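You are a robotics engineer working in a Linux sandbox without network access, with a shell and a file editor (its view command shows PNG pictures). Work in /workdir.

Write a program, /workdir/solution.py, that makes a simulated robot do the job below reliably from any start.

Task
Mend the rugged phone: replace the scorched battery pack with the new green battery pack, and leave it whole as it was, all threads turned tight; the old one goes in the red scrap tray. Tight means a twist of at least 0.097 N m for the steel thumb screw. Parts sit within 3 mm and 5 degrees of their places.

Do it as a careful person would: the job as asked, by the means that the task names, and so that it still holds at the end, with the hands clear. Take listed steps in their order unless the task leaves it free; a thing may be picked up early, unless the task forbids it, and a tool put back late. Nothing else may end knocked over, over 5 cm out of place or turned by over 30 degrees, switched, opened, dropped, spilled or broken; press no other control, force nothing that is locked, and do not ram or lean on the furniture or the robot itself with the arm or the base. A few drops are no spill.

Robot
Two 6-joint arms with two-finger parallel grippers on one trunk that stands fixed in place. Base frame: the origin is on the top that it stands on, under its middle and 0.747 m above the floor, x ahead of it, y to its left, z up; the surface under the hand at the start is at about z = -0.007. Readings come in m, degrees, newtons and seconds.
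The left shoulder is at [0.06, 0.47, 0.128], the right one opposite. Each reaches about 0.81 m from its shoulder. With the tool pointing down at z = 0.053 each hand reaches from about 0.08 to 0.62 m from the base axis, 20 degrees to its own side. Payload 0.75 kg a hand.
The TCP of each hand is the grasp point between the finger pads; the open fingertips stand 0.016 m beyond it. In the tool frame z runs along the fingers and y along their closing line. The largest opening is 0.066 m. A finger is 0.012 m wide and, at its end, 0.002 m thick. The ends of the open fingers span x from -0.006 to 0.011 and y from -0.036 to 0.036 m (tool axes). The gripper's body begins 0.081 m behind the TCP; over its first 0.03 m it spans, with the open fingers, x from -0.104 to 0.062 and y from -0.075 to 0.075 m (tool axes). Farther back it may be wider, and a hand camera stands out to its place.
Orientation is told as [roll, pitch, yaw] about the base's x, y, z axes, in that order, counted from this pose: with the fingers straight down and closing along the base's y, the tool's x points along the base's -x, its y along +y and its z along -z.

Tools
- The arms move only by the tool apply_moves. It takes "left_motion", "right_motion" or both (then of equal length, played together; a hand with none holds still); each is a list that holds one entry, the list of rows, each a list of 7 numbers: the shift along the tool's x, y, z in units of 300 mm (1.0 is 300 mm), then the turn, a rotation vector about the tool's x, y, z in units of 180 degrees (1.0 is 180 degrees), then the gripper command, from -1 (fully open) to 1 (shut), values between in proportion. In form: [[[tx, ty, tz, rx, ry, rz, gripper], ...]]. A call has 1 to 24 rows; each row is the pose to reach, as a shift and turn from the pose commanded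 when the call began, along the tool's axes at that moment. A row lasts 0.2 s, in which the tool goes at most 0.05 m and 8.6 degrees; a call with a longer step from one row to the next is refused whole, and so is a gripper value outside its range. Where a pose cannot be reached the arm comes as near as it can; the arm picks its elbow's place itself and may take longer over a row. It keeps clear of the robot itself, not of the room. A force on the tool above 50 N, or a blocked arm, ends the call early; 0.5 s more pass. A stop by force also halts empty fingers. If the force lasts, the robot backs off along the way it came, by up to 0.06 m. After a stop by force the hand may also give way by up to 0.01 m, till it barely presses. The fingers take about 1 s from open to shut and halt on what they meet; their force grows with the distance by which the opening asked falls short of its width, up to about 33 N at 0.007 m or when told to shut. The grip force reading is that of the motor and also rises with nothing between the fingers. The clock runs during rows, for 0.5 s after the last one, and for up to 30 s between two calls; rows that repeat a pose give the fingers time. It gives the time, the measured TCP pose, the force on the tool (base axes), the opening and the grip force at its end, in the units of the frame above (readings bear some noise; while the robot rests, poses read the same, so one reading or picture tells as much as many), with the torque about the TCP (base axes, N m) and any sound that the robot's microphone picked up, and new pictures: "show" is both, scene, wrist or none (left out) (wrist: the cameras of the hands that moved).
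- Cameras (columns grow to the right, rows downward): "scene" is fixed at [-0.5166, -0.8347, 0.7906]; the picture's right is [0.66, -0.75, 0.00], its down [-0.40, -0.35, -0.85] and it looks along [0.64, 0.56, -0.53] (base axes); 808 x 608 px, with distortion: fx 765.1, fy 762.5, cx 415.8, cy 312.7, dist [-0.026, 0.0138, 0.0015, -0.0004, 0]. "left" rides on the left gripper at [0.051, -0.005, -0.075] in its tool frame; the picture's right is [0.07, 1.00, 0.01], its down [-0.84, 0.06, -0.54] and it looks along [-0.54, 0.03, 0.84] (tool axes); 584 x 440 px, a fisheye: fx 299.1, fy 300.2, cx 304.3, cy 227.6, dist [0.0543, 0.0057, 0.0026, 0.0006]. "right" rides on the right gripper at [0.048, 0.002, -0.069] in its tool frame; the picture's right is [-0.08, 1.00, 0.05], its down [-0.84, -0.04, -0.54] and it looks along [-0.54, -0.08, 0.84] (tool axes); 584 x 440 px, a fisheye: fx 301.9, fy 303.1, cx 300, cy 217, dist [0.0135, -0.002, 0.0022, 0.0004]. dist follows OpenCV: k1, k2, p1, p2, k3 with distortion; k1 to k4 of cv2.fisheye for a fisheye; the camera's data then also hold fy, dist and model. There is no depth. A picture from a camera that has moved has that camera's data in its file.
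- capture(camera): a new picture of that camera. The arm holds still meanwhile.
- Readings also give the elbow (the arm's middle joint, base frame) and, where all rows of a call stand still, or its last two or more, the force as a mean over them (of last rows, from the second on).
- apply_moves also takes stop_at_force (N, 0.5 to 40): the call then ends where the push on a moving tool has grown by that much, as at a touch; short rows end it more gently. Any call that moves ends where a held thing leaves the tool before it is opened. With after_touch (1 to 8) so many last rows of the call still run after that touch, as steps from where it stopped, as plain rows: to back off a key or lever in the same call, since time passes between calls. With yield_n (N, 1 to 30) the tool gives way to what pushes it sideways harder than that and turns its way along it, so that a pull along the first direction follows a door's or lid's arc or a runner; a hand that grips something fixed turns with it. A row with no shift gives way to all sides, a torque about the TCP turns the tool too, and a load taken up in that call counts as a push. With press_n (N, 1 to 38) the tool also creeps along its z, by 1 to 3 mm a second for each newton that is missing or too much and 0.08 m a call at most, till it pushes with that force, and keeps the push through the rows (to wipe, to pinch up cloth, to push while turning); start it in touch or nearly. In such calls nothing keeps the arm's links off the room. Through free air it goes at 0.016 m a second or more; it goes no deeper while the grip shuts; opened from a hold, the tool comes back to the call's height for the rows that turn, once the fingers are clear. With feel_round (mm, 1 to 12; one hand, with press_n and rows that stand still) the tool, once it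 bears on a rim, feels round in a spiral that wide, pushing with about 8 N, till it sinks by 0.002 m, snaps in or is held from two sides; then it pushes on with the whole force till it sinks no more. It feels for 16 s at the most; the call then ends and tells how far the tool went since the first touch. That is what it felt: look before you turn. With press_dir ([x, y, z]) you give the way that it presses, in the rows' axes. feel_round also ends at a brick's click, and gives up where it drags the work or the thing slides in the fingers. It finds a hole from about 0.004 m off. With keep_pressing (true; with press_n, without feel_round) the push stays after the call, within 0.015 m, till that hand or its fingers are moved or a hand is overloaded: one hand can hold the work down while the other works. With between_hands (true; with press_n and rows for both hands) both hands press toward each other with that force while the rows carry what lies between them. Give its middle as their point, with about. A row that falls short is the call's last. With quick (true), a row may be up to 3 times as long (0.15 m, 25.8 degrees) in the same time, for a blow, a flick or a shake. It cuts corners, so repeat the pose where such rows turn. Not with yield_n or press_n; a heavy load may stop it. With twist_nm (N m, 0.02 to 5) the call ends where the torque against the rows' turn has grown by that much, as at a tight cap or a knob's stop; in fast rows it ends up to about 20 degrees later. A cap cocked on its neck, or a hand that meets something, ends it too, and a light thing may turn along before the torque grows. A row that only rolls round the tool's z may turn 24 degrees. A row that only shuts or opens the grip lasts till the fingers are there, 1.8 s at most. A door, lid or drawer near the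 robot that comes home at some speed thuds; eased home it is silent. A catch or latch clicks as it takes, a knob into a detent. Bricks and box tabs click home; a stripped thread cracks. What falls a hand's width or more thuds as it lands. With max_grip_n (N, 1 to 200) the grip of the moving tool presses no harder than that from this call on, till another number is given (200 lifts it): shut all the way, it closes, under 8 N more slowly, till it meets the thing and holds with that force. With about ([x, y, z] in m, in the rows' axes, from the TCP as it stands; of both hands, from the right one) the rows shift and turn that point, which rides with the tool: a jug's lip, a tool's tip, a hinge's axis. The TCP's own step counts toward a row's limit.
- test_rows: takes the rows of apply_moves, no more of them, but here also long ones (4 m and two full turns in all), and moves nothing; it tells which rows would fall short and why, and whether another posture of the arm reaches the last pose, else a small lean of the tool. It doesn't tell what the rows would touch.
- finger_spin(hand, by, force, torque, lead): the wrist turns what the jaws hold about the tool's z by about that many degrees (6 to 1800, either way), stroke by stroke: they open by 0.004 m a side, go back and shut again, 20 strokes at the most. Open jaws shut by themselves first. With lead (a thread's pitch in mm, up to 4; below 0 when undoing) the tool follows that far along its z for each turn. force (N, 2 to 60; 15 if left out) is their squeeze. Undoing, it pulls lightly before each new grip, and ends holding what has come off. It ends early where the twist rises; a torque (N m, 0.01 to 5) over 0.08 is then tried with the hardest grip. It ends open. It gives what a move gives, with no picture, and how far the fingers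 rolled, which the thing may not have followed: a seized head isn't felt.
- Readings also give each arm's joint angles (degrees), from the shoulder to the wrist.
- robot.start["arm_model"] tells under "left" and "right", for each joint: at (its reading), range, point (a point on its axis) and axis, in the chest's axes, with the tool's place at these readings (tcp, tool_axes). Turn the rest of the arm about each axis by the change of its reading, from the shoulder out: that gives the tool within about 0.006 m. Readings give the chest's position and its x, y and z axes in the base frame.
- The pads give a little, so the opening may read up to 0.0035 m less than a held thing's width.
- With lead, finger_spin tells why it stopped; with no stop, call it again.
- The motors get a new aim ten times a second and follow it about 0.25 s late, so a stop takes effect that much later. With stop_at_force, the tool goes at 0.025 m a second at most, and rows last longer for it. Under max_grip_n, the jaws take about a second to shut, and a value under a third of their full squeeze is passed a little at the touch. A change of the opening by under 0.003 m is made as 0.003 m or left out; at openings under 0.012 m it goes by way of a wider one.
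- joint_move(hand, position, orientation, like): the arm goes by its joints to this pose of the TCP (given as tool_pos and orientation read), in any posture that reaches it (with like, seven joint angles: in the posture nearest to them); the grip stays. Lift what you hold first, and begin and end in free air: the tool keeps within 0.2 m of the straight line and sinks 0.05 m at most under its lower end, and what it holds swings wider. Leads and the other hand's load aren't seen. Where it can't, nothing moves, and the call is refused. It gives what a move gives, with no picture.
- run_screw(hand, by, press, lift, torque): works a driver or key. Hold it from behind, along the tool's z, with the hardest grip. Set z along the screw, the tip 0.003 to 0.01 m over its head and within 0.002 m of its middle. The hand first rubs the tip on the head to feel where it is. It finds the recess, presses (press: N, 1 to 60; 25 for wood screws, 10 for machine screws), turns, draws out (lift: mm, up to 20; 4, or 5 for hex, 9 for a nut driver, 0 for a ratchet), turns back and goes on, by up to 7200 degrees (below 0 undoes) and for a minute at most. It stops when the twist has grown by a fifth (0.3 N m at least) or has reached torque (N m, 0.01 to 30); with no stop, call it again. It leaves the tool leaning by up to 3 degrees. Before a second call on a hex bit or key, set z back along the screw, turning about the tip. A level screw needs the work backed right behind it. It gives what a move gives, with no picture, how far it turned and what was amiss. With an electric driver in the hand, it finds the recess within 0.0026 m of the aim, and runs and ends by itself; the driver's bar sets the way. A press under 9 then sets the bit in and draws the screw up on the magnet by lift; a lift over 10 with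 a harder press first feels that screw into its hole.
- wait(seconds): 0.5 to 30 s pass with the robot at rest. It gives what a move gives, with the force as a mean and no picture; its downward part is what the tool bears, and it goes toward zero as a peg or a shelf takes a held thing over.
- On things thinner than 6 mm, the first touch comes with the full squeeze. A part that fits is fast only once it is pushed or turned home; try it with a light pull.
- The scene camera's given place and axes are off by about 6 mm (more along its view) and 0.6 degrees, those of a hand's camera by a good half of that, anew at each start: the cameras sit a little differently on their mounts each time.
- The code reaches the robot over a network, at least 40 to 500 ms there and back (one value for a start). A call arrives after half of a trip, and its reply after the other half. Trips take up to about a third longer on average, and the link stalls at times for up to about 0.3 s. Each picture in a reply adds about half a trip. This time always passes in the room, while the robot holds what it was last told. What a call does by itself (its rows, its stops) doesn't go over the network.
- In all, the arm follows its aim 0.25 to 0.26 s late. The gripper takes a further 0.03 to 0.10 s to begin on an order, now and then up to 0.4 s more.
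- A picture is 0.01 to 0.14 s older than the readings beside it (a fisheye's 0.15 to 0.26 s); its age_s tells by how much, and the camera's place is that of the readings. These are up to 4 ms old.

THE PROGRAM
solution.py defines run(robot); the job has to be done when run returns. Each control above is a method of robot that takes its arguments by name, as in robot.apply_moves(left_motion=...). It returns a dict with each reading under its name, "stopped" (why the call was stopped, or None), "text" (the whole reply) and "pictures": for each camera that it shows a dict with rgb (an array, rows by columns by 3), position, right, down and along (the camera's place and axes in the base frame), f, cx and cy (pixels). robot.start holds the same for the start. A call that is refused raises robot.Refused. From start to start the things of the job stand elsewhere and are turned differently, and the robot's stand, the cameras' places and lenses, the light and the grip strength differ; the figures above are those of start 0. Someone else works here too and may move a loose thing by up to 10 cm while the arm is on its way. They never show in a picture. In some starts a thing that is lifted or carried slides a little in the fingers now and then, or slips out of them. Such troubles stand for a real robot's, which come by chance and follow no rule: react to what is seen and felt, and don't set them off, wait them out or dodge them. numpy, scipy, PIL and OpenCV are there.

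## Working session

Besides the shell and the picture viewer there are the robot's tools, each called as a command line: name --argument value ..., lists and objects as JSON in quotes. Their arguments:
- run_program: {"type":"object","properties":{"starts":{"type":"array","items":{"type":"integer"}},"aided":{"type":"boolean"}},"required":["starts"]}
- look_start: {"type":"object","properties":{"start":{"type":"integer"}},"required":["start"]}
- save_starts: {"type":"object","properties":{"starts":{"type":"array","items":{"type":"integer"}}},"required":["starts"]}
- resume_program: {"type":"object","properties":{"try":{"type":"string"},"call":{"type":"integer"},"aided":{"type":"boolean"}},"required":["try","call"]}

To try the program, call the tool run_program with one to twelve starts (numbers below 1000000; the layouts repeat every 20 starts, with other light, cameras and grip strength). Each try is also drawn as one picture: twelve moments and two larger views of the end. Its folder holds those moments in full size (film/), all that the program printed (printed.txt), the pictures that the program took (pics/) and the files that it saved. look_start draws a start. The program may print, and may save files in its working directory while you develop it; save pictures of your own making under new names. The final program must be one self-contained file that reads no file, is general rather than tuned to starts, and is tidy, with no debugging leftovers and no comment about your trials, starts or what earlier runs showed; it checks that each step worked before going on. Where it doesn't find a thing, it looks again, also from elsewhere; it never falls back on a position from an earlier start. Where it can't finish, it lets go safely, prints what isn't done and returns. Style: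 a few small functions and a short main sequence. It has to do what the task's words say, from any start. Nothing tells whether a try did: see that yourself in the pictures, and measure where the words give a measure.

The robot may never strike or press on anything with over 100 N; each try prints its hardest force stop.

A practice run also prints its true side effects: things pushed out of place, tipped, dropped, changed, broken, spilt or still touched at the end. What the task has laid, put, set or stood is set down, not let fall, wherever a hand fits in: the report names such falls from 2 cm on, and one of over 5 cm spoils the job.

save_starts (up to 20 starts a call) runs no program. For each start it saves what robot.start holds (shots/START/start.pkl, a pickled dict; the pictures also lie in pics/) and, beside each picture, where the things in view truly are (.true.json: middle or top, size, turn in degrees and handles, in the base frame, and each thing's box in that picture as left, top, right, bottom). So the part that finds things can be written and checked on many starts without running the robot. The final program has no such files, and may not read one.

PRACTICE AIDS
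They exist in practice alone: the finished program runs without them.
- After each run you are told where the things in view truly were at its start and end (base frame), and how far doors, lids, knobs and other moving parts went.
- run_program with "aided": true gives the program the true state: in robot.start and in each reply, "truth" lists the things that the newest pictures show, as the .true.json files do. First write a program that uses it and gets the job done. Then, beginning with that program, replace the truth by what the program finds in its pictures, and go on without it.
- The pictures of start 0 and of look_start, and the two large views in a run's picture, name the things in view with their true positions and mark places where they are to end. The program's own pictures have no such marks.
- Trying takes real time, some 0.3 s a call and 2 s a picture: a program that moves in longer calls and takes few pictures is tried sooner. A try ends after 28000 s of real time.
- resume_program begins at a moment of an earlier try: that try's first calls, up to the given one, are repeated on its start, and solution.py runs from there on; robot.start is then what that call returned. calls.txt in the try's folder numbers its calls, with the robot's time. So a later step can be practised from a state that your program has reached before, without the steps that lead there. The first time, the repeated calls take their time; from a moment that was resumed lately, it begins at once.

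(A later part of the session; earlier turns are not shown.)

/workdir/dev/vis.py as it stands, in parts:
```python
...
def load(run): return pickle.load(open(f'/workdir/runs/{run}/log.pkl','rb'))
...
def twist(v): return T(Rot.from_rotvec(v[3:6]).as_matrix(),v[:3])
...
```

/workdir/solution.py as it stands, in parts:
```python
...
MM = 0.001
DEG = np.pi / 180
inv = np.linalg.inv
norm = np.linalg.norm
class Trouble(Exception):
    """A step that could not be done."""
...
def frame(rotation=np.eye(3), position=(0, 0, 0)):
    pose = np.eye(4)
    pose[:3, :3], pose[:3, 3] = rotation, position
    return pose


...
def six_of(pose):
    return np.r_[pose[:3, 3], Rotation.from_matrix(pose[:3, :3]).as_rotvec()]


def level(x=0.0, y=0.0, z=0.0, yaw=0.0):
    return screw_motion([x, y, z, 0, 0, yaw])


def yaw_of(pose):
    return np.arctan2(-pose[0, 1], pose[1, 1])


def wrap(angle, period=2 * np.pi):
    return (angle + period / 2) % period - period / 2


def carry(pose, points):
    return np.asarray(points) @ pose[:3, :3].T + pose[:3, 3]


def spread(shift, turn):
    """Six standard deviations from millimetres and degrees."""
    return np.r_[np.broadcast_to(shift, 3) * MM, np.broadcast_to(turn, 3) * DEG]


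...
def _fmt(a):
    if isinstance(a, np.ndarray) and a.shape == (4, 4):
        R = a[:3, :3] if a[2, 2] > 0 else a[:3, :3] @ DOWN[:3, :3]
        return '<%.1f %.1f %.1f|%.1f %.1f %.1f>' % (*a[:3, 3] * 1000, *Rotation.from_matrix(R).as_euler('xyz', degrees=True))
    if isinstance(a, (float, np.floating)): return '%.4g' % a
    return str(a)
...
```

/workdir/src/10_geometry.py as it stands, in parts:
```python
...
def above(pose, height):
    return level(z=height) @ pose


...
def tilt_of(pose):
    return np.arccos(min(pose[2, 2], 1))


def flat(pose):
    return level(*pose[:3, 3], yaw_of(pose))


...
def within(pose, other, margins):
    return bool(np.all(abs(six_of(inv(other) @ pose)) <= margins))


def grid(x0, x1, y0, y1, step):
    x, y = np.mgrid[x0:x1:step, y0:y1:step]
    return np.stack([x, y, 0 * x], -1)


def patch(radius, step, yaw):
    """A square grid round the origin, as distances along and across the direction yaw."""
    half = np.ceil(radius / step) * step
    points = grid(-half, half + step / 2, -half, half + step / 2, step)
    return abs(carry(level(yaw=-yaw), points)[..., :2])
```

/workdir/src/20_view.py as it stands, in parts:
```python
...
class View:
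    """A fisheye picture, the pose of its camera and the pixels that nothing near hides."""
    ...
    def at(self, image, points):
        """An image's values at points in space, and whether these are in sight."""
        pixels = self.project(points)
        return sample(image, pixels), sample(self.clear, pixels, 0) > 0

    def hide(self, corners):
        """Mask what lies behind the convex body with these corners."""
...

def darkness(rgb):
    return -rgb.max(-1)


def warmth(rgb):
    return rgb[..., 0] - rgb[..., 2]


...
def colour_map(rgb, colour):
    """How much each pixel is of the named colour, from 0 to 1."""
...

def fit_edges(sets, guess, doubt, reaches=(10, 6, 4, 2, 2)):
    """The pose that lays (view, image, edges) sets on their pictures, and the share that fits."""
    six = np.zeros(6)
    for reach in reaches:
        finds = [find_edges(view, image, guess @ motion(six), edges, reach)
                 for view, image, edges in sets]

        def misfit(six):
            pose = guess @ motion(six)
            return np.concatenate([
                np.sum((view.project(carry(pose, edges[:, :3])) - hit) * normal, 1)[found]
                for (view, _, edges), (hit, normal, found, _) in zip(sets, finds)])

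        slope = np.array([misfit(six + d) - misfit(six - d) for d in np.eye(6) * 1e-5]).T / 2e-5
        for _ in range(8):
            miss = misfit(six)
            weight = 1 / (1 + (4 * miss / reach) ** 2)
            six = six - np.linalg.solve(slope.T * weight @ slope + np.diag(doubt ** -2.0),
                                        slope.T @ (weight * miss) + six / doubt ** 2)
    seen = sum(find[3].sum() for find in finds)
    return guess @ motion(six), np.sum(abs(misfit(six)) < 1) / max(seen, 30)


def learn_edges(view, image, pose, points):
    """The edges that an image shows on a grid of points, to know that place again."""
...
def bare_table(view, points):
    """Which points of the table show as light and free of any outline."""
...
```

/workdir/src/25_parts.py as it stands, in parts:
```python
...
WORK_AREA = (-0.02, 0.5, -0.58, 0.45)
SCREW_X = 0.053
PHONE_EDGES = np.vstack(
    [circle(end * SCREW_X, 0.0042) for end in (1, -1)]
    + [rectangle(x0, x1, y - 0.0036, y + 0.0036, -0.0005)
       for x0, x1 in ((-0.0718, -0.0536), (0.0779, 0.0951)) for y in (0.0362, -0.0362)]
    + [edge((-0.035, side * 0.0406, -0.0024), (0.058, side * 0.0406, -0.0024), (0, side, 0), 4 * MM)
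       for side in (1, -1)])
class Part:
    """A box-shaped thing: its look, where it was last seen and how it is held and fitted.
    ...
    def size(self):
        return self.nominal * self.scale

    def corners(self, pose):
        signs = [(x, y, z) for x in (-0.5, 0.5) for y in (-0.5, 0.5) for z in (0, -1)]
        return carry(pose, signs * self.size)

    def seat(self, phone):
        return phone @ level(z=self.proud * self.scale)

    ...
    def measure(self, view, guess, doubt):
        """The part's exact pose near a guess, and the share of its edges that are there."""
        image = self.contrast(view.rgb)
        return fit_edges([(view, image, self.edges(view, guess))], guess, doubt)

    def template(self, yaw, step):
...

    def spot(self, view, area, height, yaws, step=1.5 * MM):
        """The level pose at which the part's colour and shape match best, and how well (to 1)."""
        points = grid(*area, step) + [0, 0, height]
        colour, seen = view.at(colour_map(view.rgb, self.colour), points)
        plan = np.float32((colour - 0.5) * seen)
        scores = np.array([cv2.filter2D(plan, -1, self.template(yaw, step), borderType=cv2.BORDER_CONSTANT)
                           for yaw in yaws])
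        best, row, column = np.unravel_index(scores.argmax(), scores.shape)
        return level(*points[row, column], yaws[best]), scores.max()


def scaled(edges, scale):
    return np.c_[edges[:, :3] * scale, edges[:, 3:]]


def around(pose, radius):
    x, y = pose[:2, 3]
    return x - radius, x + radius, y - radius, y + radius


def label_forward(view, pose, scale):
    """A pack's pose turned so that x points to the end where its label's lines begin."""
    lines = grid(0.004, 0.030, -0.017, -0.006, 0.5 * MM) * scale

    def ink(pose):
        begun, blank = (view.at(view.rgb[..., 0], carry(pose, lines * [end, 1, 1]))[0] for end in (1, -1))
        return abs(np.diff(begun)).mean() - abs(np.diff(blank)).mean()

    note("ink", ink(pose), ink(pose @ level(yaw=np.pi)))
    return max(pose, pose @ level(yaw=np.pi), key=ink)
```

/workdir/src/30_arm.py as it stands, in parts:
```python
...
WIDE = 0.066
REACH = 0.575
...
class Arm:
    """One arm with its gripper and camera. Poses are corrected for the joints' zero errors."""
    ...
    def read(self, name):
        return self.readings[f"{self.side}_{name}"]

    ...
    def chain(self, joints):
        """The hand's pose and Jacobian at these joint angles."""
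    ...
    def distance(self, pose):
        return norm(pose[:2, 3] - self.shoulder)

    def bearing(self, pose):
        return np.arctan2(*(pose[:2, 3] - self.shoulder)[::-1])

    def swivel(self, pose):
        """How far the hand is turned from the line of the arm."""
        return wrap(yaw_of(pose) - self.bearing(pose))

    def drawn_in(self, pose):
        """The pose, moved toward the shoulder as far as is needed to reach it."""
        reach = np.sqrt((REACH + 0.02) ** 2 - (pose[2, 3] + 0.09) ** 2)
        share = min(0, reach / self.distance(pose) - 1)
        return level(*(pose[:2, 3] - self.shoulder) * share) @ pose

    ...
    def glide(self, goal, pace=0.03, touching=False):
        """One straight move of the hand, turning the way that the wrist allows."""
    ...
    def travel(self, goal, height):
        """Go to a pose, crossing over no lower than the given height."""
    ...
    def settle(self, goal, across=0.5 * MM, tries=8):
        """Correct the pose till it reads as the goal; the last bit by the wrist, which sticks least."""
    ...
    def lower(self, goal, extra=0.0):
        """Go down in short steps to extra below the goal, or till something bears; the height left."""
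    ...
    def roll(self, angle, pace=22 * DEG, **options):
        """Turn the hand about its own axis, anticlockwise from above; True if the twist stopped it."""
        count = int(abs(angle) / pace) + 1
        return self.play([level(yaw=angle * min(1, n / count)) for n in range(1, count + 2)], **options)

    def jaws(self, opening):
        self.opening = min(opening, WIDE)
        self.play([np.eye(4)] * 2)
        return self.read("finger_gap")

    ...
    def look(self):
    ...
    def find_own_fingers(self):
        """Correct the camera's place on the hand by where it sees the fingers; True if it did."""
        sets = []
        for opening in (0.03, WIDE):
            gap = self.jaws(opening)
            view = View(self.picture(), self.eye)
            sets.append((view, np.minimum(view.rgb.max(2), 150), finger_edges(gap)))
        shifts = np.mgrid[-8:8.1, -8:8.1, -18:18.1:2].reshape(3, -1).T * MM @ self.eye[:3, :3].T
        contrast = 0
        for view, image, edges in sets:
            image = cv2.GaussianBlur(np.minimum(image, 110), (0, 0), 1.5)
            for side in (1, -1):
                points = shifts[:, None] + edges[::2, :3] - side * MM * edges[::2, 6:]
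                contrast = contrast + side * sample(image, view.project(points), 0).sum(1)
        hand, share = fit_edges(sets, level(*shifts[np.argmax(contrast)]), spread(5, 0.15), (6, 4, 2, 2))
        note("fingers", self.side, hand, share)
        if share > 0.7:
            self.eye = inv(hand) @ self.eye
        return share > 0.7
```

```bash
cd /workdir && python3 - <<'E'
import re
p='src/20_view.py'; t=open(p).read()
t=t.replace('''def darkness(rgb):
    return -rgb.max(-1)


''','''def brownness(rgb):
    return 250 * np.log((rgb[..., 0] + 25) / (rgb[..., 2] + 25))


''')
t=t.replace('''def fit_edges(sets, guess, doubt, reaches=(10, 6, 4, 2, 2)):
    """The pose that lays (view, image, edges) sets on their pictures, and the share that fits."""
    six = np.zeros(6)
    for reach in reaches:
''','''def fit_edges(sets, guess, doubt, slack=3.5 * MM):
    """The pose that lays (view, image, edges) sets on their pictures, and the share that fits."""
    six, first = np.zeros(6), sets[0][0]
    pixels = slack * first.lens["f"] / norm((guess - first.pose)[:3, 3])
    for reach in np.maximum(np.round(pixels * np.array([1, 0.7, 0.4, 0.2, 0])), 2):
''')
open(p,'w').write(t)
p='src/30_arm.py'; t=open(p).read()
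t=t.replace("spread(5, 0.15), (6, 4, 2, 2))","spread(5, 0.15), 2 * MM)")
open(p,'w').write(t)
p='src/25_parts.py'; t=open(p).read()
t=t.replace('''        return fit_edges([(view, image, self.edges(view, guess))], guess, doubt)
''','''        slack = 3.5 * MM if len(self.stripes) else 6 * MM
        return fit_edges([(view, image, self.edges(view, guess))], guess, doubt, slack)
''')
a=t.index('    def spot('); b=t.index('def scaled(')
t=t[:a]+'''    def spot(self, view, guess, area, step=1.5 * MM):
        """The level pose in the area where colour and shape match best, and how well (up to 1)."""
        points = grid(*area, step) + [0, 0, guess[2, 3]]
        colour, seen = view.at(colour_map(view.rgb, self.colour), points)
        plan = np.float32((colour - 0.5) * seen)
        yaws = yaw_of(guess) + np.arange(-88, 90, 4) * DEG
        scores = np.array([cv2.filter2D(plan, -1, self.template(yaw, step), borderType=cv2.BORDER_CONSTANT)
                           for yaw in yaws])
        best, row, column = np.unravel_index(scores.argmax(), scores.shape)
        return level(*points[row, column], yaws[best]), scores.max()

    def see(self, view, guess, area=None):
        """Look for the part round a guess, or in a whole area; True, with its pose noted, if it is there."""
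        x, y = guess[:2, 3]
        pose, score = self.spot(view, guess, area or (x - 0.13, x + 0.13, y - 0.13, y + 0.13))
        share = 1
        if self.contrast and score > 0.25:
            fits = [self.measure(view, start, spread(10, 3)) for start in (pose, guess)]
            pose, share = max(fits, key=lambda fit: fit[1])
        note("see", self.name, pose, "score", score, "share", share)
        if score > 0.25 and share > 0.6:
            self.pose = pose
        return score > 0.25 and share > 0.6


'''+t[b:]
a=t.index('def around('); b=t.index('def label_forward')
t=t[:a]+t[b:]
open(p,'w').write(t)
E
cat > src/40_job.py <<'E'
# ---------------------------------------------------------------- finding things

class Bench:
    """The two arms and what is known of the things on the table."""

    def __init__(self, robot):
        readings = dict(robot.start)
        self.left, self.right = self.arms = [Arm(robot, side, readings) for side in ("left", "right")]
        self.cover = Part("cover", (128, 58, 11), "yellow", warmth,
                          stripes=np.arange(-3, 4) * 9.35, bite=7, proud=11, entry=8)
        self.new = Part("new pack", (77, 49, 12), "green", greenness, 2.5, bite=5, proud=8, entry=4)
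        self.old = Part("scorched pack", (76, 48, 12), "brown", brownness, 2.5, bite=5, proud=8)
        self.tray = Part("scrap tray", (136, 95, 28), "red")
        self.troubles = (Trouble, robot.Refused)
        self.table, self.phone = -0.005, None


def nearest(bench, pose):
    return min(bench.arms, key=lambda arm: arm.distance(pose))


def go(bench, arm, goal):
    """Bring a hand to a pose, over the things on the table and with the other arm out of the way."""
    for mover, pose in [(other, other.rest) for other in bench.arms if other is not arm] + [(arm, goal)]:
        if mover is arm or not within(mover.pose(), pose, spread(30, 20)):
            mover.travel(pose, bench.table + (0.05 if mover.load else 0.075))


def look_from(bench, arm, pose):
    go(bench, arm, arm.drawn_in(pose))
    return arm.look()


def lookout(arm, x, y):
    return level(x, y * arm.sign, arm.rest[2, 3], yaw_of(arm.rest))


def search(bench, part, height, arms):
    """Look over the table from one place after another till the part shows."""
    yaw = 90 * DEG if part.pose is None else yaw_of(part.pose)
    guess = level(z=bench.table + height, yaw=yaw)
    for x, ys in ((0.25, (0.25, 0.13, 0.36, 0.03)), (0.15, (0.07, 0.2)), (0.28, (0.46,))):
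        for arm in arms:
            if any(part.see(look_from(bench, arm, lookout(arm, x, y)), guess, WORK_AREA) for y in ys):
                return
    raise Trouble(f"the {part.name} is nowhere to be seen")


def see_near(bench, part, view, guess):
    """Look for a part from close by, where its label can be read too."""
    found = part.see(view, guess)
    if found and part is bench.new:
        part.pose = label_forward(view, part.pose, part.scale)
    return found


def locate(bench, part):
    """Look at a part from right above it; follow it or search for it if it has moved."""
    for _ in range(5):
        arm, before = nearest(bench, part.pose), part.pose
        facing = min(flat(before), flat(before) @ level(yaw=np.pi),
                     key=lambda pose: abs(wrap(yaw_of(pose) - yaw_of(arm.rest) * 1.2)))
        view = look_from(bench, arm, facing @ level(-0.015, 0, 0.1))
        if not see_near(bench, part, view, before):
            search(bench, part, part.size[2], sorted(bench.arms, key=lambda other: other is not arm))
        elif norm((part.pose - before)[:2, 3]) < 0.03:
            return view
    raise Trouble(f"the {part.name} cannot be made out")


def fit_joints(bench, sights):
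    """Joint errors and the cover's pose and size from (arm, joints, cover before the camera) sights."""
    def misfit(guess):
        cover, scale, zeros = level(*guess[:4]), guess[4], dict(zip(bench.arms, guess[5:].reshape(2, 6)))
        misses = [six_of(inv(cover) @ arm.chain(joints + zeros[arm])[0] @ arm.eye
                         @ frame(seen[:3, :3], seen[:3, 3] * scale)) / spread(0.8, 0.25)
                  for arm, joints, seen in sights]
        usual = np.tile([0.8, 0.3, 0.4, 2, 1.5, 2], 2) * DEG
        return np.r_[np.ravel(misses), guess[5:] / usual, (scale - 1) / 0.05]

    cover = bench.cover
    start = np.r_[cover.pose[:3, 3], yaw_of(cover.pose), cover.scale, bench.left.zero, bench.right.zero]
    best = least_squares(misfit, start, loss="soft_l1", f_scale=2).x
    cover.pose, (bench.left.zero, bench.right.zero) = level(*best[:4]), best[5:].reshape(2, 6)
    cover.scale = bench.new.scale = bench.old.scale = best[4]
    note("cal", cover.pose, cover.scale, bench.left.zero / DEG, bench.right.zero / DEG, np.std(misfit(best)))


def calibrate(bench):
    """Look at the cover with both hands from several sides, to learn where the hands truly are."""
    cover, sights = bench.cover, []
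    for arm in sorted(bench.arms, key=lambda arm: arm.distance(cover.pose)):
        count = len(sights)
        for x, y, z, turn in ((0, 0, 0.13, 0), (0, -0.03, 0.1, 20), (0, 0.03, 0.1, -20),
                              (0, 0, 0.04, 0), (-0.05, 0, 0.045, 0)):
            middle = level(*cover.pose[:3, 3], arm.bearing(cover.pose) - 10 * DEG * arm.sign)
            view = look_from(bench, arm, middle @ level(x, y, z, turn * DEG))
            if cover.see(view, cover.pose):
                seen = inv(view.pose) @ cover.pose
                sights.append((arm, arm.joints(), frame(seen[:3, :3], seen[:3, 3] / cover.scale)))
                fit_joints(bench, sights)
        if len(sights) < count + 2:
            raise Trouble(f"the {arm.side} hand does not see the cover well enough")
    bench.phone = above(cover.pose, -cover.size[2])
    bench.table = bench.phone[2, 3] - 0.022 * cover.scale


def see_phone(bench, view):
    edges = scaled(PHONE_EDGES, bench.cover.scale)
    pose, share = fit_edges([(view, warmth(view.rgb), edges)], bench.phone, spread(5, (0.5, 0.5, 2)), 5 * MM)
    note("phone", pose, share)
    if share < 0.5:
        raise Trouble("the phone is not in its place")
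    bench.phone = pose


def learn_marks(bench, arm, hover):
    """Edges of the phone and its holder, by which a hand at this pose over it can steer when loaded."""
    for height in (0.035, 0):
        see_phone(bench, look_from(bench, arm, above(flat(bench.phone) @ hover, height)))
    arm.settle(flat(bench.phone) @ hover, MM)
    view = arm.look()
    see_phone(bench, view)
    points = (grid(-0.085, 0.11, -0.06, 0.06, 0.3 * MM) - [0, 0, 0.004]) * bench.cover.scale
    return [(tone, learn_edges(view, tone(view.rgb), bench.phone, points)) for tone in (brightness, warmth)]


def ways(bench, part, pose, reach=REACH):
    """The (arm, turn) pairs with which a hand has room to hold the part at this pose, best first."""
    def roomy(arm, hand):
        body = carry(hand, [(0.105, 0, 0), (-0.08, 0, 0), (0, 0.08, 0), (0, -0.08, 0)])
        at_leaflet = hand[0, 0] > 0.8 and hand[0, 3] > bench.phone[0, 3] - 0.01
        at_pole = norm(body[:, :2], axis=1).min() < 0.045
        return arm.distance(hand) < reach and abs(arm.swivel(hand)) < 160 * DEG and not (at_leaflet or at_pole)

    pairs = [(arm, turn) for arm in bench.arms for turn in (0, np.pi) if roomy(arm, part.grasp(pose, turn))]
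    return sorted(pairs, key=lambda way: (way[0].distance(pose), abs(way[0].swivel(part.grasp(pose, way[1])))))


def free_place(bench, arm, part, wish, yaws, suits):
    """A pose for the part on bare table, as near to the wished point as suits."""
    step = 4 * MM
    points = grid(0, 0.44, wish[1] - 0.3, wish[1] + 0.3, step) + [0, 0, bench.table]
    bare = np.any([bare_table(look_from(bench, arm, lookout(arm, 0.2, y)), points) for y in (0.26, 0.14, 0.02)], 0)
    bare &= points[..., 0] < bench.phone[0, 3] + 0.05
    half = np.array([part.size[0] / 2 + 0.012, WIDE / 2 + 0.018])
    footprints = [np.float32(np.all(patch(norm(half), step, yaw) < half, -1)) for yaw in yaws]
    clutter = np.array([1 - cv2.filter2D(np.float32(bare), -1, footprint / footprint.sum(),
                                         borderType=cv2.BORDER_CONSTANT) for footprint in footprints])
    cost = 10 * clutter + norm(points[..., :2] - wish, axis=-1)
    keep(bare)
    for index in sorted(zip(*np.nonzero(clutter < 0.04)), key=lambda index: cost[index]):
        place = level(*points[index[1:]] + [0, 0, part.size[2]], yaws[index[0]])
        if suits(place):
            note("place", part.name, place, clutter[index])
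            return place
    raise Trouble(f"there is no free place for the {part.name}")


# ---------------------------------------------------------------- handling parts

def pick(bench, arm, part, turn):
    """Take a part across its width, looking at it all the way down, and lift it clear."""
    def grasp():
        before = part.pose
        if not (see_near(bench, part, arm.look(), before) and within(part.pose, before, spread(15, 12))):
            raise Trouble(f"the {part.name} has moved")
        return part.grasp(part.pose if tilt_of(part.pose) > 4 * DEG else flat(part.pose), turn)

    go(bench, arm, above(part.grasp(flat(part.pose), turn), 0.04))
    arm.jaws(part.size[1] + 0.013)
    arm.glide(grasp() @ level(z=part.bite + 6 * MM), pace=0.008)
    for _ in range(4):
        goal = grasp()
        if within(arm.pose(), goal, spread((1.5, 0.8, 20), (3, 3, 1.5))):
            break
        arm.settle(goal @ level(z=part.bite + 4 * MM))
    arm.lower(goal)
    goal = grasp()
    note("grasp", inv(goal) @ arm.pose())
    if not within(arm.pose(), goal, spread((5, 4, 2.5), 6)):
        raise Trouble(f"the fingers did not get round the {part.name}")
    if abs(arm.jaws(0) + 2 * MM - part.size[1]) > 4 * MM:
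        raise Trouble(f"the fingers did not get hold of the {part.name}")
    arm.load, arm.hold, arm.source = part, inv(part.grasp(np.eye(4), turn)), flat(part.pose)
    arm.glide(above(arm.pose(), 0.016), pace=3 * MM)
    truth("picked")


def check_hold(arm):
    """Look how the part lies in the fingers now. Gives the view, with the part masked."""
    view, hand, part = arm.look(), arm.pose(), arm.load
    if arm.read("finger_gap") < part.size[1] - 8 * MM:
        raise Trouble(f"the {part.name} slipped out")
    if part.see(view, hand @ arm.hold) and norm((part.pose - hand)[:3, 3]) < 0.04:
        arm.hold = inv(hand) @ part.pose
    note("hold", arm.hold)
    view.hide(part.corners(hand @ arm.hold))
    return view


def release(arm):
    part = arm.load
    part.pose, arm.load = arm.pose() @ arm.hold, None
    arm.jaws(part.size[1] + 7 * MM)
    arm.glide(above(arm.pose(), 0.035), pace=5 * MM)
    arm.jaws(WIDE)
    truth("released")


def set_down(bench, arm, place):
    go(bench, arm, above(place, 0.036) @ inv(arm.hold))
    check_hold(arm)
    goal = place @ inv(arm.hold)
    arm.glide(above(goal, 0.015), pace=6 * MM)
    if arm.lower(goal, 3 * MM) > 7 * MM:
        raise Trouble(f"something lies under the {arm.load.name}")
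    release(arm)


def insert(bench, arm, marks):
    """Line the held part up over its seat in the phone and lower it; lift it again if it catches."""
    part = arm.load
    hover = part.entry + 4 * MM

    def aim():
        view = check_hold(arm)
        sets = [(view, tone(view.rgb), edges) for tone, edges in marks]
        phone, share = fit_edges(sets, bench.phone, spread(3, (0.5, 0.5, 1)), 3 * MM)
        if share > 0.4:
            bench.phone = phone
        note("aim", inv(part.seat(bench.phone)) @ arm.pose() @ arm.hold, share)
        return part.seat(bench.phone) @ inv(arm.hold)

    go(bench, arm, above(part.seat(bench.phone), hover + 6 * MM) @ inv(arm.hold))
    for _ in range(6):
        for _ in range(8):
            goal = aim()
            if within(arm.pose(), above(goal, hover), spread((0.6, 0.6, 2), (1.5, 1.5, 0.8))):
                break
            arm.settle(above(goal, hover), tries=3)
        arm.lower(goal, MM)
        goal = aim()
        truth("lowered")
        if within(arm.pose(), goal, spread((2, 2, 1.6), 3)):
            return release(arm)
        arm.glide(above(arm.pose(), hover + MM + (goal - arm.pose())[2, 3]), pace=3 * MM)
    raise Trouble(f"the {part.name} does not go into its seat")


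def bring_near(bench, part, wanted):
    """One of the wanted ways to take the part; if need be it is first laid where there is one."""
    def fitting(pose, *reach):
        return [way for way in wanted if way in ways(bench, part, pose, *reach)]

    in_the_way = part is not bench.old and within(flat(part.pose), bench.phone, spread((110, 60, 60), 360))
    if in_the_way or not fitting(part.pose):
        if not ways(bench, part, part.pose, REACH + 0.01):
            raise Trouble(f"no hand reaches the {part.name}")
        arm, turn = ways(bench, part, part.pose, REACH + 0.01)[0]
        place = free_place(bench, arm, part, (0.19, 0), np.arange(12) * 30 * DEG, lambda pose: (
            (arm, turn) in ways(bench, part, pose, REACH - 0.02)
            and all(fitting(pose @ level(yaw=slant * DEG), REACH - 0.02) for slant in (-12, 12))))
        pick(bench, arm, part, turn)
        set_down(bench, arm, place)
        locate(bench, part)
    if not fitting(part.pose):
        raise Trouble(f"the {part.name} does not lie within reach")
    return fitting(part.pose)[0]


def is_seated(bench, part):
    view = locate(bench, part)
    if not within(part.pose, part.seat(bench.phone), spread(12, 12)):
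        return False
    view.hide(part.corners(part.pose))
    see_phone(bench, view)
    note("seated?", inv(part.seat(bench.phone)) @ part.pose)
    return within(part.pose, part.seat(bench.phone), spread((2.5, 2.5, 1.8), 3))


def let_go(bench):
    """Put back what a hand still holds, open the fingers and raise both hands."""
    for arm in bench.arms:
        if arm.load and arm.jaws(0) > arm.load.size[1] - 8 * MM:
            try:
                set_down(bench, arm, arm.source)
            except bench.troubles:
                arm.lower(above(arm.pose(), bench.table - arm.pose()[2, 3]))
                release(arm)
        if arm.load:
            fallen = flat(arm.pose() @ arm.hold)
            arm.load.pose, arm.load = above(fallen, bench.table + 0.02 - fallen[2, 3]), None
        if arm.opening == 0:
            arm.jaws(arm.read("finger_gap") + 0.012)
        if arm.pose()[2, 3] < bench.table + 0.07:
            arm.glide(above(arm.pose(), bench.table + 0.075 - arm.pose()[2, 3]), pace=6 * MM)
        arm.jaws(WIDE)


# ---------------------------------------------------------------- screws

SWEEP = 160 * DEG
TWIST = 0.11


def reach_screw(bench, end):
    """Put the nearer hand's open fingers round a screw. Gives the arm and that pose."""
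    cover = bench.cover
    arm = nearest(bench, cover.pose @ level(end * SCREW_X))
    offset = level(end * SCREW_X * cover.scale, 0, 4 * MM, np.pi * (arm is bench.left))
    for height in (0.045, 0.018):
        if not cover.see(look_from(bench, arm, above(flat(cover.pose) @ offset, height)), cover.pose):
            raise Trouble("the cover cannot be made out")
    head = flat(cover.pose @ offset)
    arm.jaws(0.03)
    arm.settle(above(head, 0.015), MM)
    if arm.lower(head) > 4 * MM:
        raise Trouble("the fingers did not get round the screw")
    return arm, head


def leave_screw(arm):
    arm.glide(above(arm.pose(), 0.04), pace=8 * MM)
    arm.jaws(WIDE)
    truth("left screw")


def grip_screw(arm, head, swivel):
    arm.roll(swivel - arm.swivel(arm.pose()))
    arm.settle(level(*head[:3, 3], arm.bearing(head) + swivel), MM, 5)
    if not 0.011 < arm.jaws(0) < 0.021:
        raise Trouble("the fingers did not get hold of the screw")


def stroke(arm, head, sense):
    """One turn of the wrist: sense 1 undoes, -1 does up. Gives the angle up to a stop by twist."""
    start = -SWEEP * (sense + arm.sign) / 2
    grip_screw(arm, head, start)
    stopped = arm.roll(sense * SWEEP, **({"twist_nm": TWIST} if sense < 0 else {}))
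    turned = abs(arm.swivel(arm.pose()) - start) if stopped else np.inf
    if stopped:
        arm.roll(max(-15 * DEG, turned - SWEEP - 10 * DEG), pace=5 * DEG)
    note("stroke", sense, turned / DEG, inv(head) @ arm.pose(), arm.read("torque")[2], arm.read("finger_gap"))
    arm.jaws(0.03)
    return turned


def is_free(bench, arm, head):
    """Pull lightly: a screw that is out of its thread rises from the cover."""
    def height():
        cover, share = bench.cover.measure(arm.look(), bench.cover.pose, spread(4, 1))
        note("pull", inv(cover) @ arm.pose(), share, arm.pose()[2, 3] * 1000)
        return (inv(cover) @ arm.pose())[2, 3]

    grip_screw(arm, head, arm.swivel(head))
    start, before = arm.pose(), height()
    arm.glide(above(start, 4.5 * MM), pace=1.5 * MM, touching=True)
    rise = height() - before
    truth("pulled")
    arm.glide(start, pace=1.5 * MM, touching=True)
    arm.jaws(0.03)
    return rise > 1.8 * MM


def turn_screw(bench, end, sense, rounds):
    """Turn a screw in rounds of strokes, till it is out of its thread (sense 1) or has caught it (-1)."""
    arm, head = reach_screw(bench, end)
    for strokes in rounds:
        for _ in range(strokes):
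            stroke(arm, head, sense)
        if is_free(bench, arm, head) == (sense > 0):
            return leave_screw(arm)
    raise Trouble("a screw does not come out" if sense > 0 else "a screw does not catch its thread")


def tighten_screw(bench, end):
    """Run a screw down till, in a fresh grip too, the twist stops the wrist at once."""
    arm, head = reach_screw(bench, end)
    for _ in range(22):
        if stroke(arm, head, -1) < np.inf and stroke(arm, head, -1) < 60 * DEG:
            return leave_screw(arm)
    raise Trouble("a screw does not get tight")


# ---------------------------------------------------------------- the job

def find_things(bench):
    for arm in bench.arms:
        for y in (0.36, 0.28, 0.2):
            go(bench, arm, lookout(arm, 0.21, y))
            if arm.find_own_fingers():
                break
    search(bench, bench.cover, 0.033, [bench.right, bench.left])
    calibrate(bench)
    search(bench, bench.new, bench.new.size[2], [bench.left, bench.right])
    search(bench, bench.tray, bench.tray.size[2], [bench.right, bench.left])


def undo_screws(bench):
    for end in (-1, 1):
        turn_screw(bench, end, 1, (15, 2, 3, 5, 8))


def take_cover_off(bench):
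    cover = bench.cover
    locate(bench, cover)
    if cover.pose[2, 3] > bench.table + cover.size[2] + 8 * MM:
        arm, turn = ways(bench, cover, cover.pose, REACH + 0.01)[0]
        wish = bench.phone[:2, 3] + [-0.14, 0.12 * arm.sign]
        place = free_place(bench, arm, cover, wish, [yaw_of(bench.phone)],
                           lambda pose: (arm, turn) in ways(bench, cover, pose, REACH - 0.03))
        pick(bench, arm, cover, turn)
        set_down(bench, arm, place)


def is_scrapped(bench):
    locate(bench, bench.tray)
    locate(bench, bench.old)
    note("scrapped?", inv(bench.tray.pose) @ bench.old.pose)
    return within(flat(bench.old.pose), bench.tray.pose, spread((40, 22, 40), 360))


def scrap_old_pack(bench):
    old, tray = bench.old, bench.tray
    if old.pose is None:
        old.pose = old.seat(bench.phone)
    if is_scrapped(bench):
        return
    arm, turn = bring_near(bench, old, [(nearest(bench, tray.pose), turn) for turn in (0, np.pi)])
    pick(bench, arm, old, turn)
    for _ in range(3):
        before = tray.pose
        go(bench, arm, before @ level(-0.02, 0, 0.025))
        if not tray.see(check_hold(arm), before):
            raise Trouble("the scrap tray has moved")
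        if within(tray.pose, before, spread(15, 15)):
            break
    set_down(bench, arm, tray.pose @ level(z=4 * MM + old.size[2] - tray.size[2], yaw=turn))
    if not is_scrapped(bench):
        raise Trouble("the scorched pack is not in the tray")


def fit(bench, part):
    if is_seated(bench, part):
        return
    arm, turn = bring_near(bench, part, ways(bench, part, part.seat(bench.phone)))
    marks = learn_marks(bench, arm, part.grasp(part.seat(level(z=part.entry + 4 * MM)), turn))
    pick(bench, arm, part, turn)
    insert(bench, arm, marks)
    if not is_seated(bench, part):
        raise Trouble(f"the {part.name} does not sit right")


def do_up_screws(bench):
    for end in (-1, 1):
        turn_screw(bench, end, -1, (4, 3, 3, 3))
    for end in (1, -1):
        tighten_screw(bench, end)
    if not is_seated(bench, bench.cover):
        raise Trouble("the cover does not sit right")


STEPS = {"find the things": find_things,
         "undo the screws": undo_screws,
         "take the cover off": take_cover_off,
         "put the scorched pack in the tray": scrap_old_pack,
         "fit the new pack": lambda bench: fit(bench, bench.new),
         "put the cover on": lambda bench: fit(bench, bench.cover),
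         "tighten the screws": do_up_screws}


def attempt(bench, step, tries=5):
    """Do a step; after trouble let go and begin it anew."""
    for _ in range(tries):
        try:
            step(bench)
            return True
        except bench.troubles as trouble:
            print("Trouble:", trouble)
            note("TROUBLE", trouble)
            truth("trouble")
            let_go(bench)
    return False


def run(robot):
    bench, undone = Bench(robot), list(STEPS)
    bench, undone = resume(robot, bench, undone)
    while undone and attempt(bench, STEPS[undone[0]]):
        undone.pop(0)
        checkpoint(bench, undone)
    go(bench, bench.left, bench.left.rest)
    print("Not done: " + ", ".join(undone) if undone else "The phone is mended.")
E
cat > dev/hook.py <<'E'


import pickle, os, traceback
np.set_printoptions(precision=2, suppress=True, linewidth=200)
_N = [0]; _F = [None]; _KEEP = []; _TRUTH = {}; _SHOWN = {}; _T = [0]
def _fmt(a):
    if isinstance(a, np.ndarray) and a.shape == (4, 4):
        return '<%.1f %.1f %.1f|%.1f %.1f %.1f>' % (*a[:3, 3] * 1000, *Rotation.from_matrix(a[:3, :3]).as_euler('xyz', degrees=True))
    if isinstance(a, (float, np.floating)): return '%.4g' % a
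    return str(a)
def note(*a):
    if _F[0] is None: _F[0] = open('notes.txt', 'w')
    print(f'[{_N[0]}]', *map(_fmt, a), file=_F[0], flush=True)
def keep(v):
    if isinstance(v, View): _KEEP.append((_N[0], {k: (cv2.imencode('.png', x)[1] if k == 'rgb' else x) for k, x in v.lens.items()}, v.pose, np.packbits(v.clear)))
    else: cv2.imwrite(f'bare{_N[0]}.png', np.uint8(v)[::-1, ::-1] * 255)
def truth(tag):
    if not _TRUTH: return
    if tag in ('picked', 'released', 'left screw', 'trouble', 'end'): _R[0].capture(camera=_R[0].last)
    for n, t in _TRUTH.items():
        if _SHOWN.get(n) != t: note('   TRUE', tag, n, t); _SHOWN[n] = t
_R = [None]
class Spy:
    def __init__(s, r):
        s._r = r; s.start = r.start; s.Refused = r.Refused; _R[0] = s; s.last = 'right'
    def __getattr__(s, n):
        def f(**kw):
            o = getattr(s._r, n)(**kw); _N[0] += 1
            if 'left_motion' in kw: s.last = 'left'
            if 'right_motion' in kw: s.last = 'right'
            new = {}
            for t in o.get('truth') or []:
                if 'centre' in t and any(k in t['name'] for k in ('pack', 'cover', 'screw', 'tray', 'rugged')): new.setdefault(t['name'], []).append((*t['centre'], t['yaw'], t['tilt']))
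            _TRUTH.update(new)
            if n != 'capture':
                ex = [l for l in o['text'].split('\n') if not l.startswith(('left_', 'right_', 'chest', 'time')) and 'joints allow' not in l and 'torque grew' not in l]
                F = max(norm(o[h + '_contact_force']) for h in ('left', 'right'))
                if ex or F > 22: note('TEXT', ex, 'F', F)
            return o
        return f
def checkpoint(bench, undone):
    note('=== next', undone[:1], 't', bench.left.readings['time'])
    parts = {k: {a: b for a, b in vars(v).items() if a in ('pose', 'scale')} for k, v in vars(bench).items() if isinstance(v, Part)}
    rest = {k: v for k, v in vars(bench).items() if not isinstance(v, (Part, Arm)) and k not in ('arms', 'troubles')}
    arms = [{k: v for k, v in vars(a).items() if k not in ('robot', 'readings', 'load')} for a in bench.arms]
    pickle.dump((parts, rest, arms, list(undone), _N[0]), open(f'state{_N[0]}.pkl', 'wb'))
def resume(robot, bench, undone):
    if not _STATE: return bench, undone
    parts, rest, arms, undone, _N[0] = pickle.load(open('/workdir/runs/' + _STATE, 'rb'))
    vars(bench).update(rest)
    for k, v in parts.items(): vars(getattr(bench, k)).update(v)
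    for a, v in zip(bench.arms, arms): vars(a).update(v)
    return bench, undone
_run = run
def run(robot):
    spy = Spy(robot)
    if _STATE: spy.start = {**pickle.load(open('/workdir/shots/0/start.pkl', 'rb')), **{k: v for k, v in robot.wait(seconds=0.5).items() if k != 'pictures'}}
    try: _run(spy); truth('end')
    except Exception: note('CRASH', traceback.format_exc()); raise
    finally: pickle.dump(_KEEP, open('views.pkl', 'wb'))
E
cat > mk.sh <<'E'
#!/bin/sh
# dev build; optional arg: state file under runs/
cd /workdir; (cat src/*.py dev/hook.py; echo "_STATE = '$1'") > solution.py
E
cat > dev/lib.py <<'E'
import glob, pickle, sys
for f in sorted(glob.glob('/workdir/src/*.py')): exec(open(f).read())
np.set_printoptions(precision=4, suppress=True, linewidth=200)
def _fmt(a):
    if isinstance(a, np.ndarray) and a.shape == (4, 4):
        return '<%.1f %.1f %.1f|%.1f %.1f %.1f>' % (*a[:3, 3] * 1000, *Rotation.from_matrix(a[:3, :3]).as_euler('xyz', degrees=True))
    if isinstance(a, (float, np.floating)): return '%.4g' % a
    return str(a)
def note(*a): print(*map(_fmt,a))
def keep(*a): pass
def save(f,img): cv2.imwrite('/workdir/pics/'+f,np.clip(img[...,::-1] if img.ndim==3 else img,0,255).astype(np.uint8))
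def views(run):
    out={}
    for n,lens,pose,clear in pickle.load(open(f'/workdir/runs/{run}/views.pkl','rb')):
        lens['rgb']=cv2.imdecode(lens['rgb'],1); v=View(lens,pose); v.clear=np.unpackbits(clear).reshape(v.clear.shape); out[n]=v
    return out
def sheet(imgs,cols,scale=.66,f='m.png'):
    t=[]
    for k,im in imgs:
        im=np.clip(im if im.ndim==3 else np.repeat(im[...,None],3,2),0,255).astype(np.uint8); im=cv2.resize(im,(int(584*scale),int(440*scale)),interpolation=cv2.INTER_AREA if scale<1 else cv2.INTER_CUBIC); cv2.putText(im,str(k),(3,14),0,.5,(255,0,255),1); t.append(im)
    t+=[t[0]*0]*(-len(t)%cols); save(f,np.vstack([np.hstack(t[i:i+cols]) for i in range(0,len(t),cols)]))
class _Rb: start=pickle.load(open('/workdir/shots/0/start.pkl','rb')); Refused=KeyError
E
cat > /tmp/e.py <<'E'
exec(open('/workdir/dev/lib.py').read())
V={}
for k,(l,p,c) in pickle.load(open('/tmp/views.pkl','rb')).items(): V[k]=View(l,p); V[k].clear=c
S=pickle.load(open('/workdir/runs/009_start0/state71.pkl','rb'))[0]; b=Bench(_Rb); b.cover.scale=b.old.scale=b.new.scale=S['scale']; C=S['cover']; note(C)
import time; t=time.time()
for k in (('9',69),('9',71),('10',5)): b.old.see(V[k],above(C,-.003))
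print(time.time()-t)
b.old.see(V['10',13],above(C,.045)); b.old.see(V['10',15],level(.285,-.415,.08,1.57)); b.old.see(V['10',33],level(.285,-.415,.009,1.57)); b.tray.see(V['10',33],level(.285,-.415,.021,1.57))
for k in (('10',35),('10',37),('11',22)): b.old.see(V[k],above(C,-.003))
for k in (('10',35),('10',41),('10',43),('11',3)): see_near(b,b.new,V[k],level(.29,.02,.005,1))
for k in (('11',17),('11',22)): see_near(b,b.new,V[k],C)
b.cover.see(V['11',26],level(.2,-.2,.004,1.57)); b.cover.see(V['11',44],above(C,.015)); b.cover.see(V['10',35],level(0,0,.004,1.57),WORK_AREA);b.cover.see(V['10',33],level(0,0,.004,1.57),WORK_AREA)
sheet([(k,colour_map(V[k].rgb,'brown')*255) for k in (('9',69),('10',5),('10',33),('10',35))]+[(k,brownness(V[k].rgb)+50) for k in (('9',69),('10',5),('10',33),('10',35))],4)
E
python3 /tmp/e.py
```

```text
<333.7 -181.3 24.8|0.0 0.0 82.5>
see scorched pack <332.8 -182.5 25.9|-0.3 1.7 82.6> score 0.6346 share 1
see scorched pack <332.5 -181.7 24.1|0.1 0.8 82.9> score 0.5991 share 1
see scorched pack <332.0 -181.2 24.5|-0.1 0.9 82.8> score 0.6125 share 0.9911
0.4396018981933594
see scorched pack <333.4 -182.4 72.6|0.3 0.6 83.0> score 0.6941 share 0.956
see scorched pack <284.1 -416.9 86.9|0.9 5.9 90.5> score 0.7046 share 0.6364
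see scorched pack <290.2 -413.9 12.5|-0.1 -0.4 89.3> score 0.7362 share 0.2054
see scrap tray <287.0 -417.5 21.0|0.0 0.0 90.0> score 0.5927 share 1
see scorched pack <427.2 -140.3 21.8|0.0 0.0 58.5> score 0.2415 share 1
see scorched pack <424.2 -159.8 21.8|0.0 0.0 150.5> score 0.2052 share 1
see scorched pack <266.7 -129.8 21.8|0.0 0.0 98.5> score 0.2152 share 1
see new pack <310.4 0.9 2.9|0.2 0.1 134.6> score 0.7779 share 1
ink 8.533 -0.6132
see new pack <305.4 -2.9 4.4|-0.1 0.1 134.5> score 0.8326 share 1
ink 8.772 0.4642
see new pack <276.5 55.5 5.8|-0.1 -0.9 126.6> score 0.7841 share 1
ink 9.628 -1.27
see new pack <262.6 78.2 7.1|-0.3 -0.0 117.8> score 0.8206 share 1
ink 8.412 3.938
see new pack <334.4 -181.6 33.6|-0.0 1.3 82.4> score 0.5745 share 0.956
ink 7.308 2.926
see new pack <333.0 -181.4 22.8|-0.1 -0.2 82.4> score 0.8146 share 0.9912
ink 8.825 2.583
see cover <206.6 -181.7 4.5|0.0 -0.3 82.7> score 0.739 share 0.9862
see cover <333.7 -182.7 40.0|0.3 -0.2 82.5> score 0.6476 share 0.9709
see cover <205.1 -179.2 3.3|-0.8 -0.1 82.5> score 0.6179 share 0.9882
see cover <211.1 -177.4 1.2|0.0 -0.2 82.2> score 0.5237 share 0.9383
```

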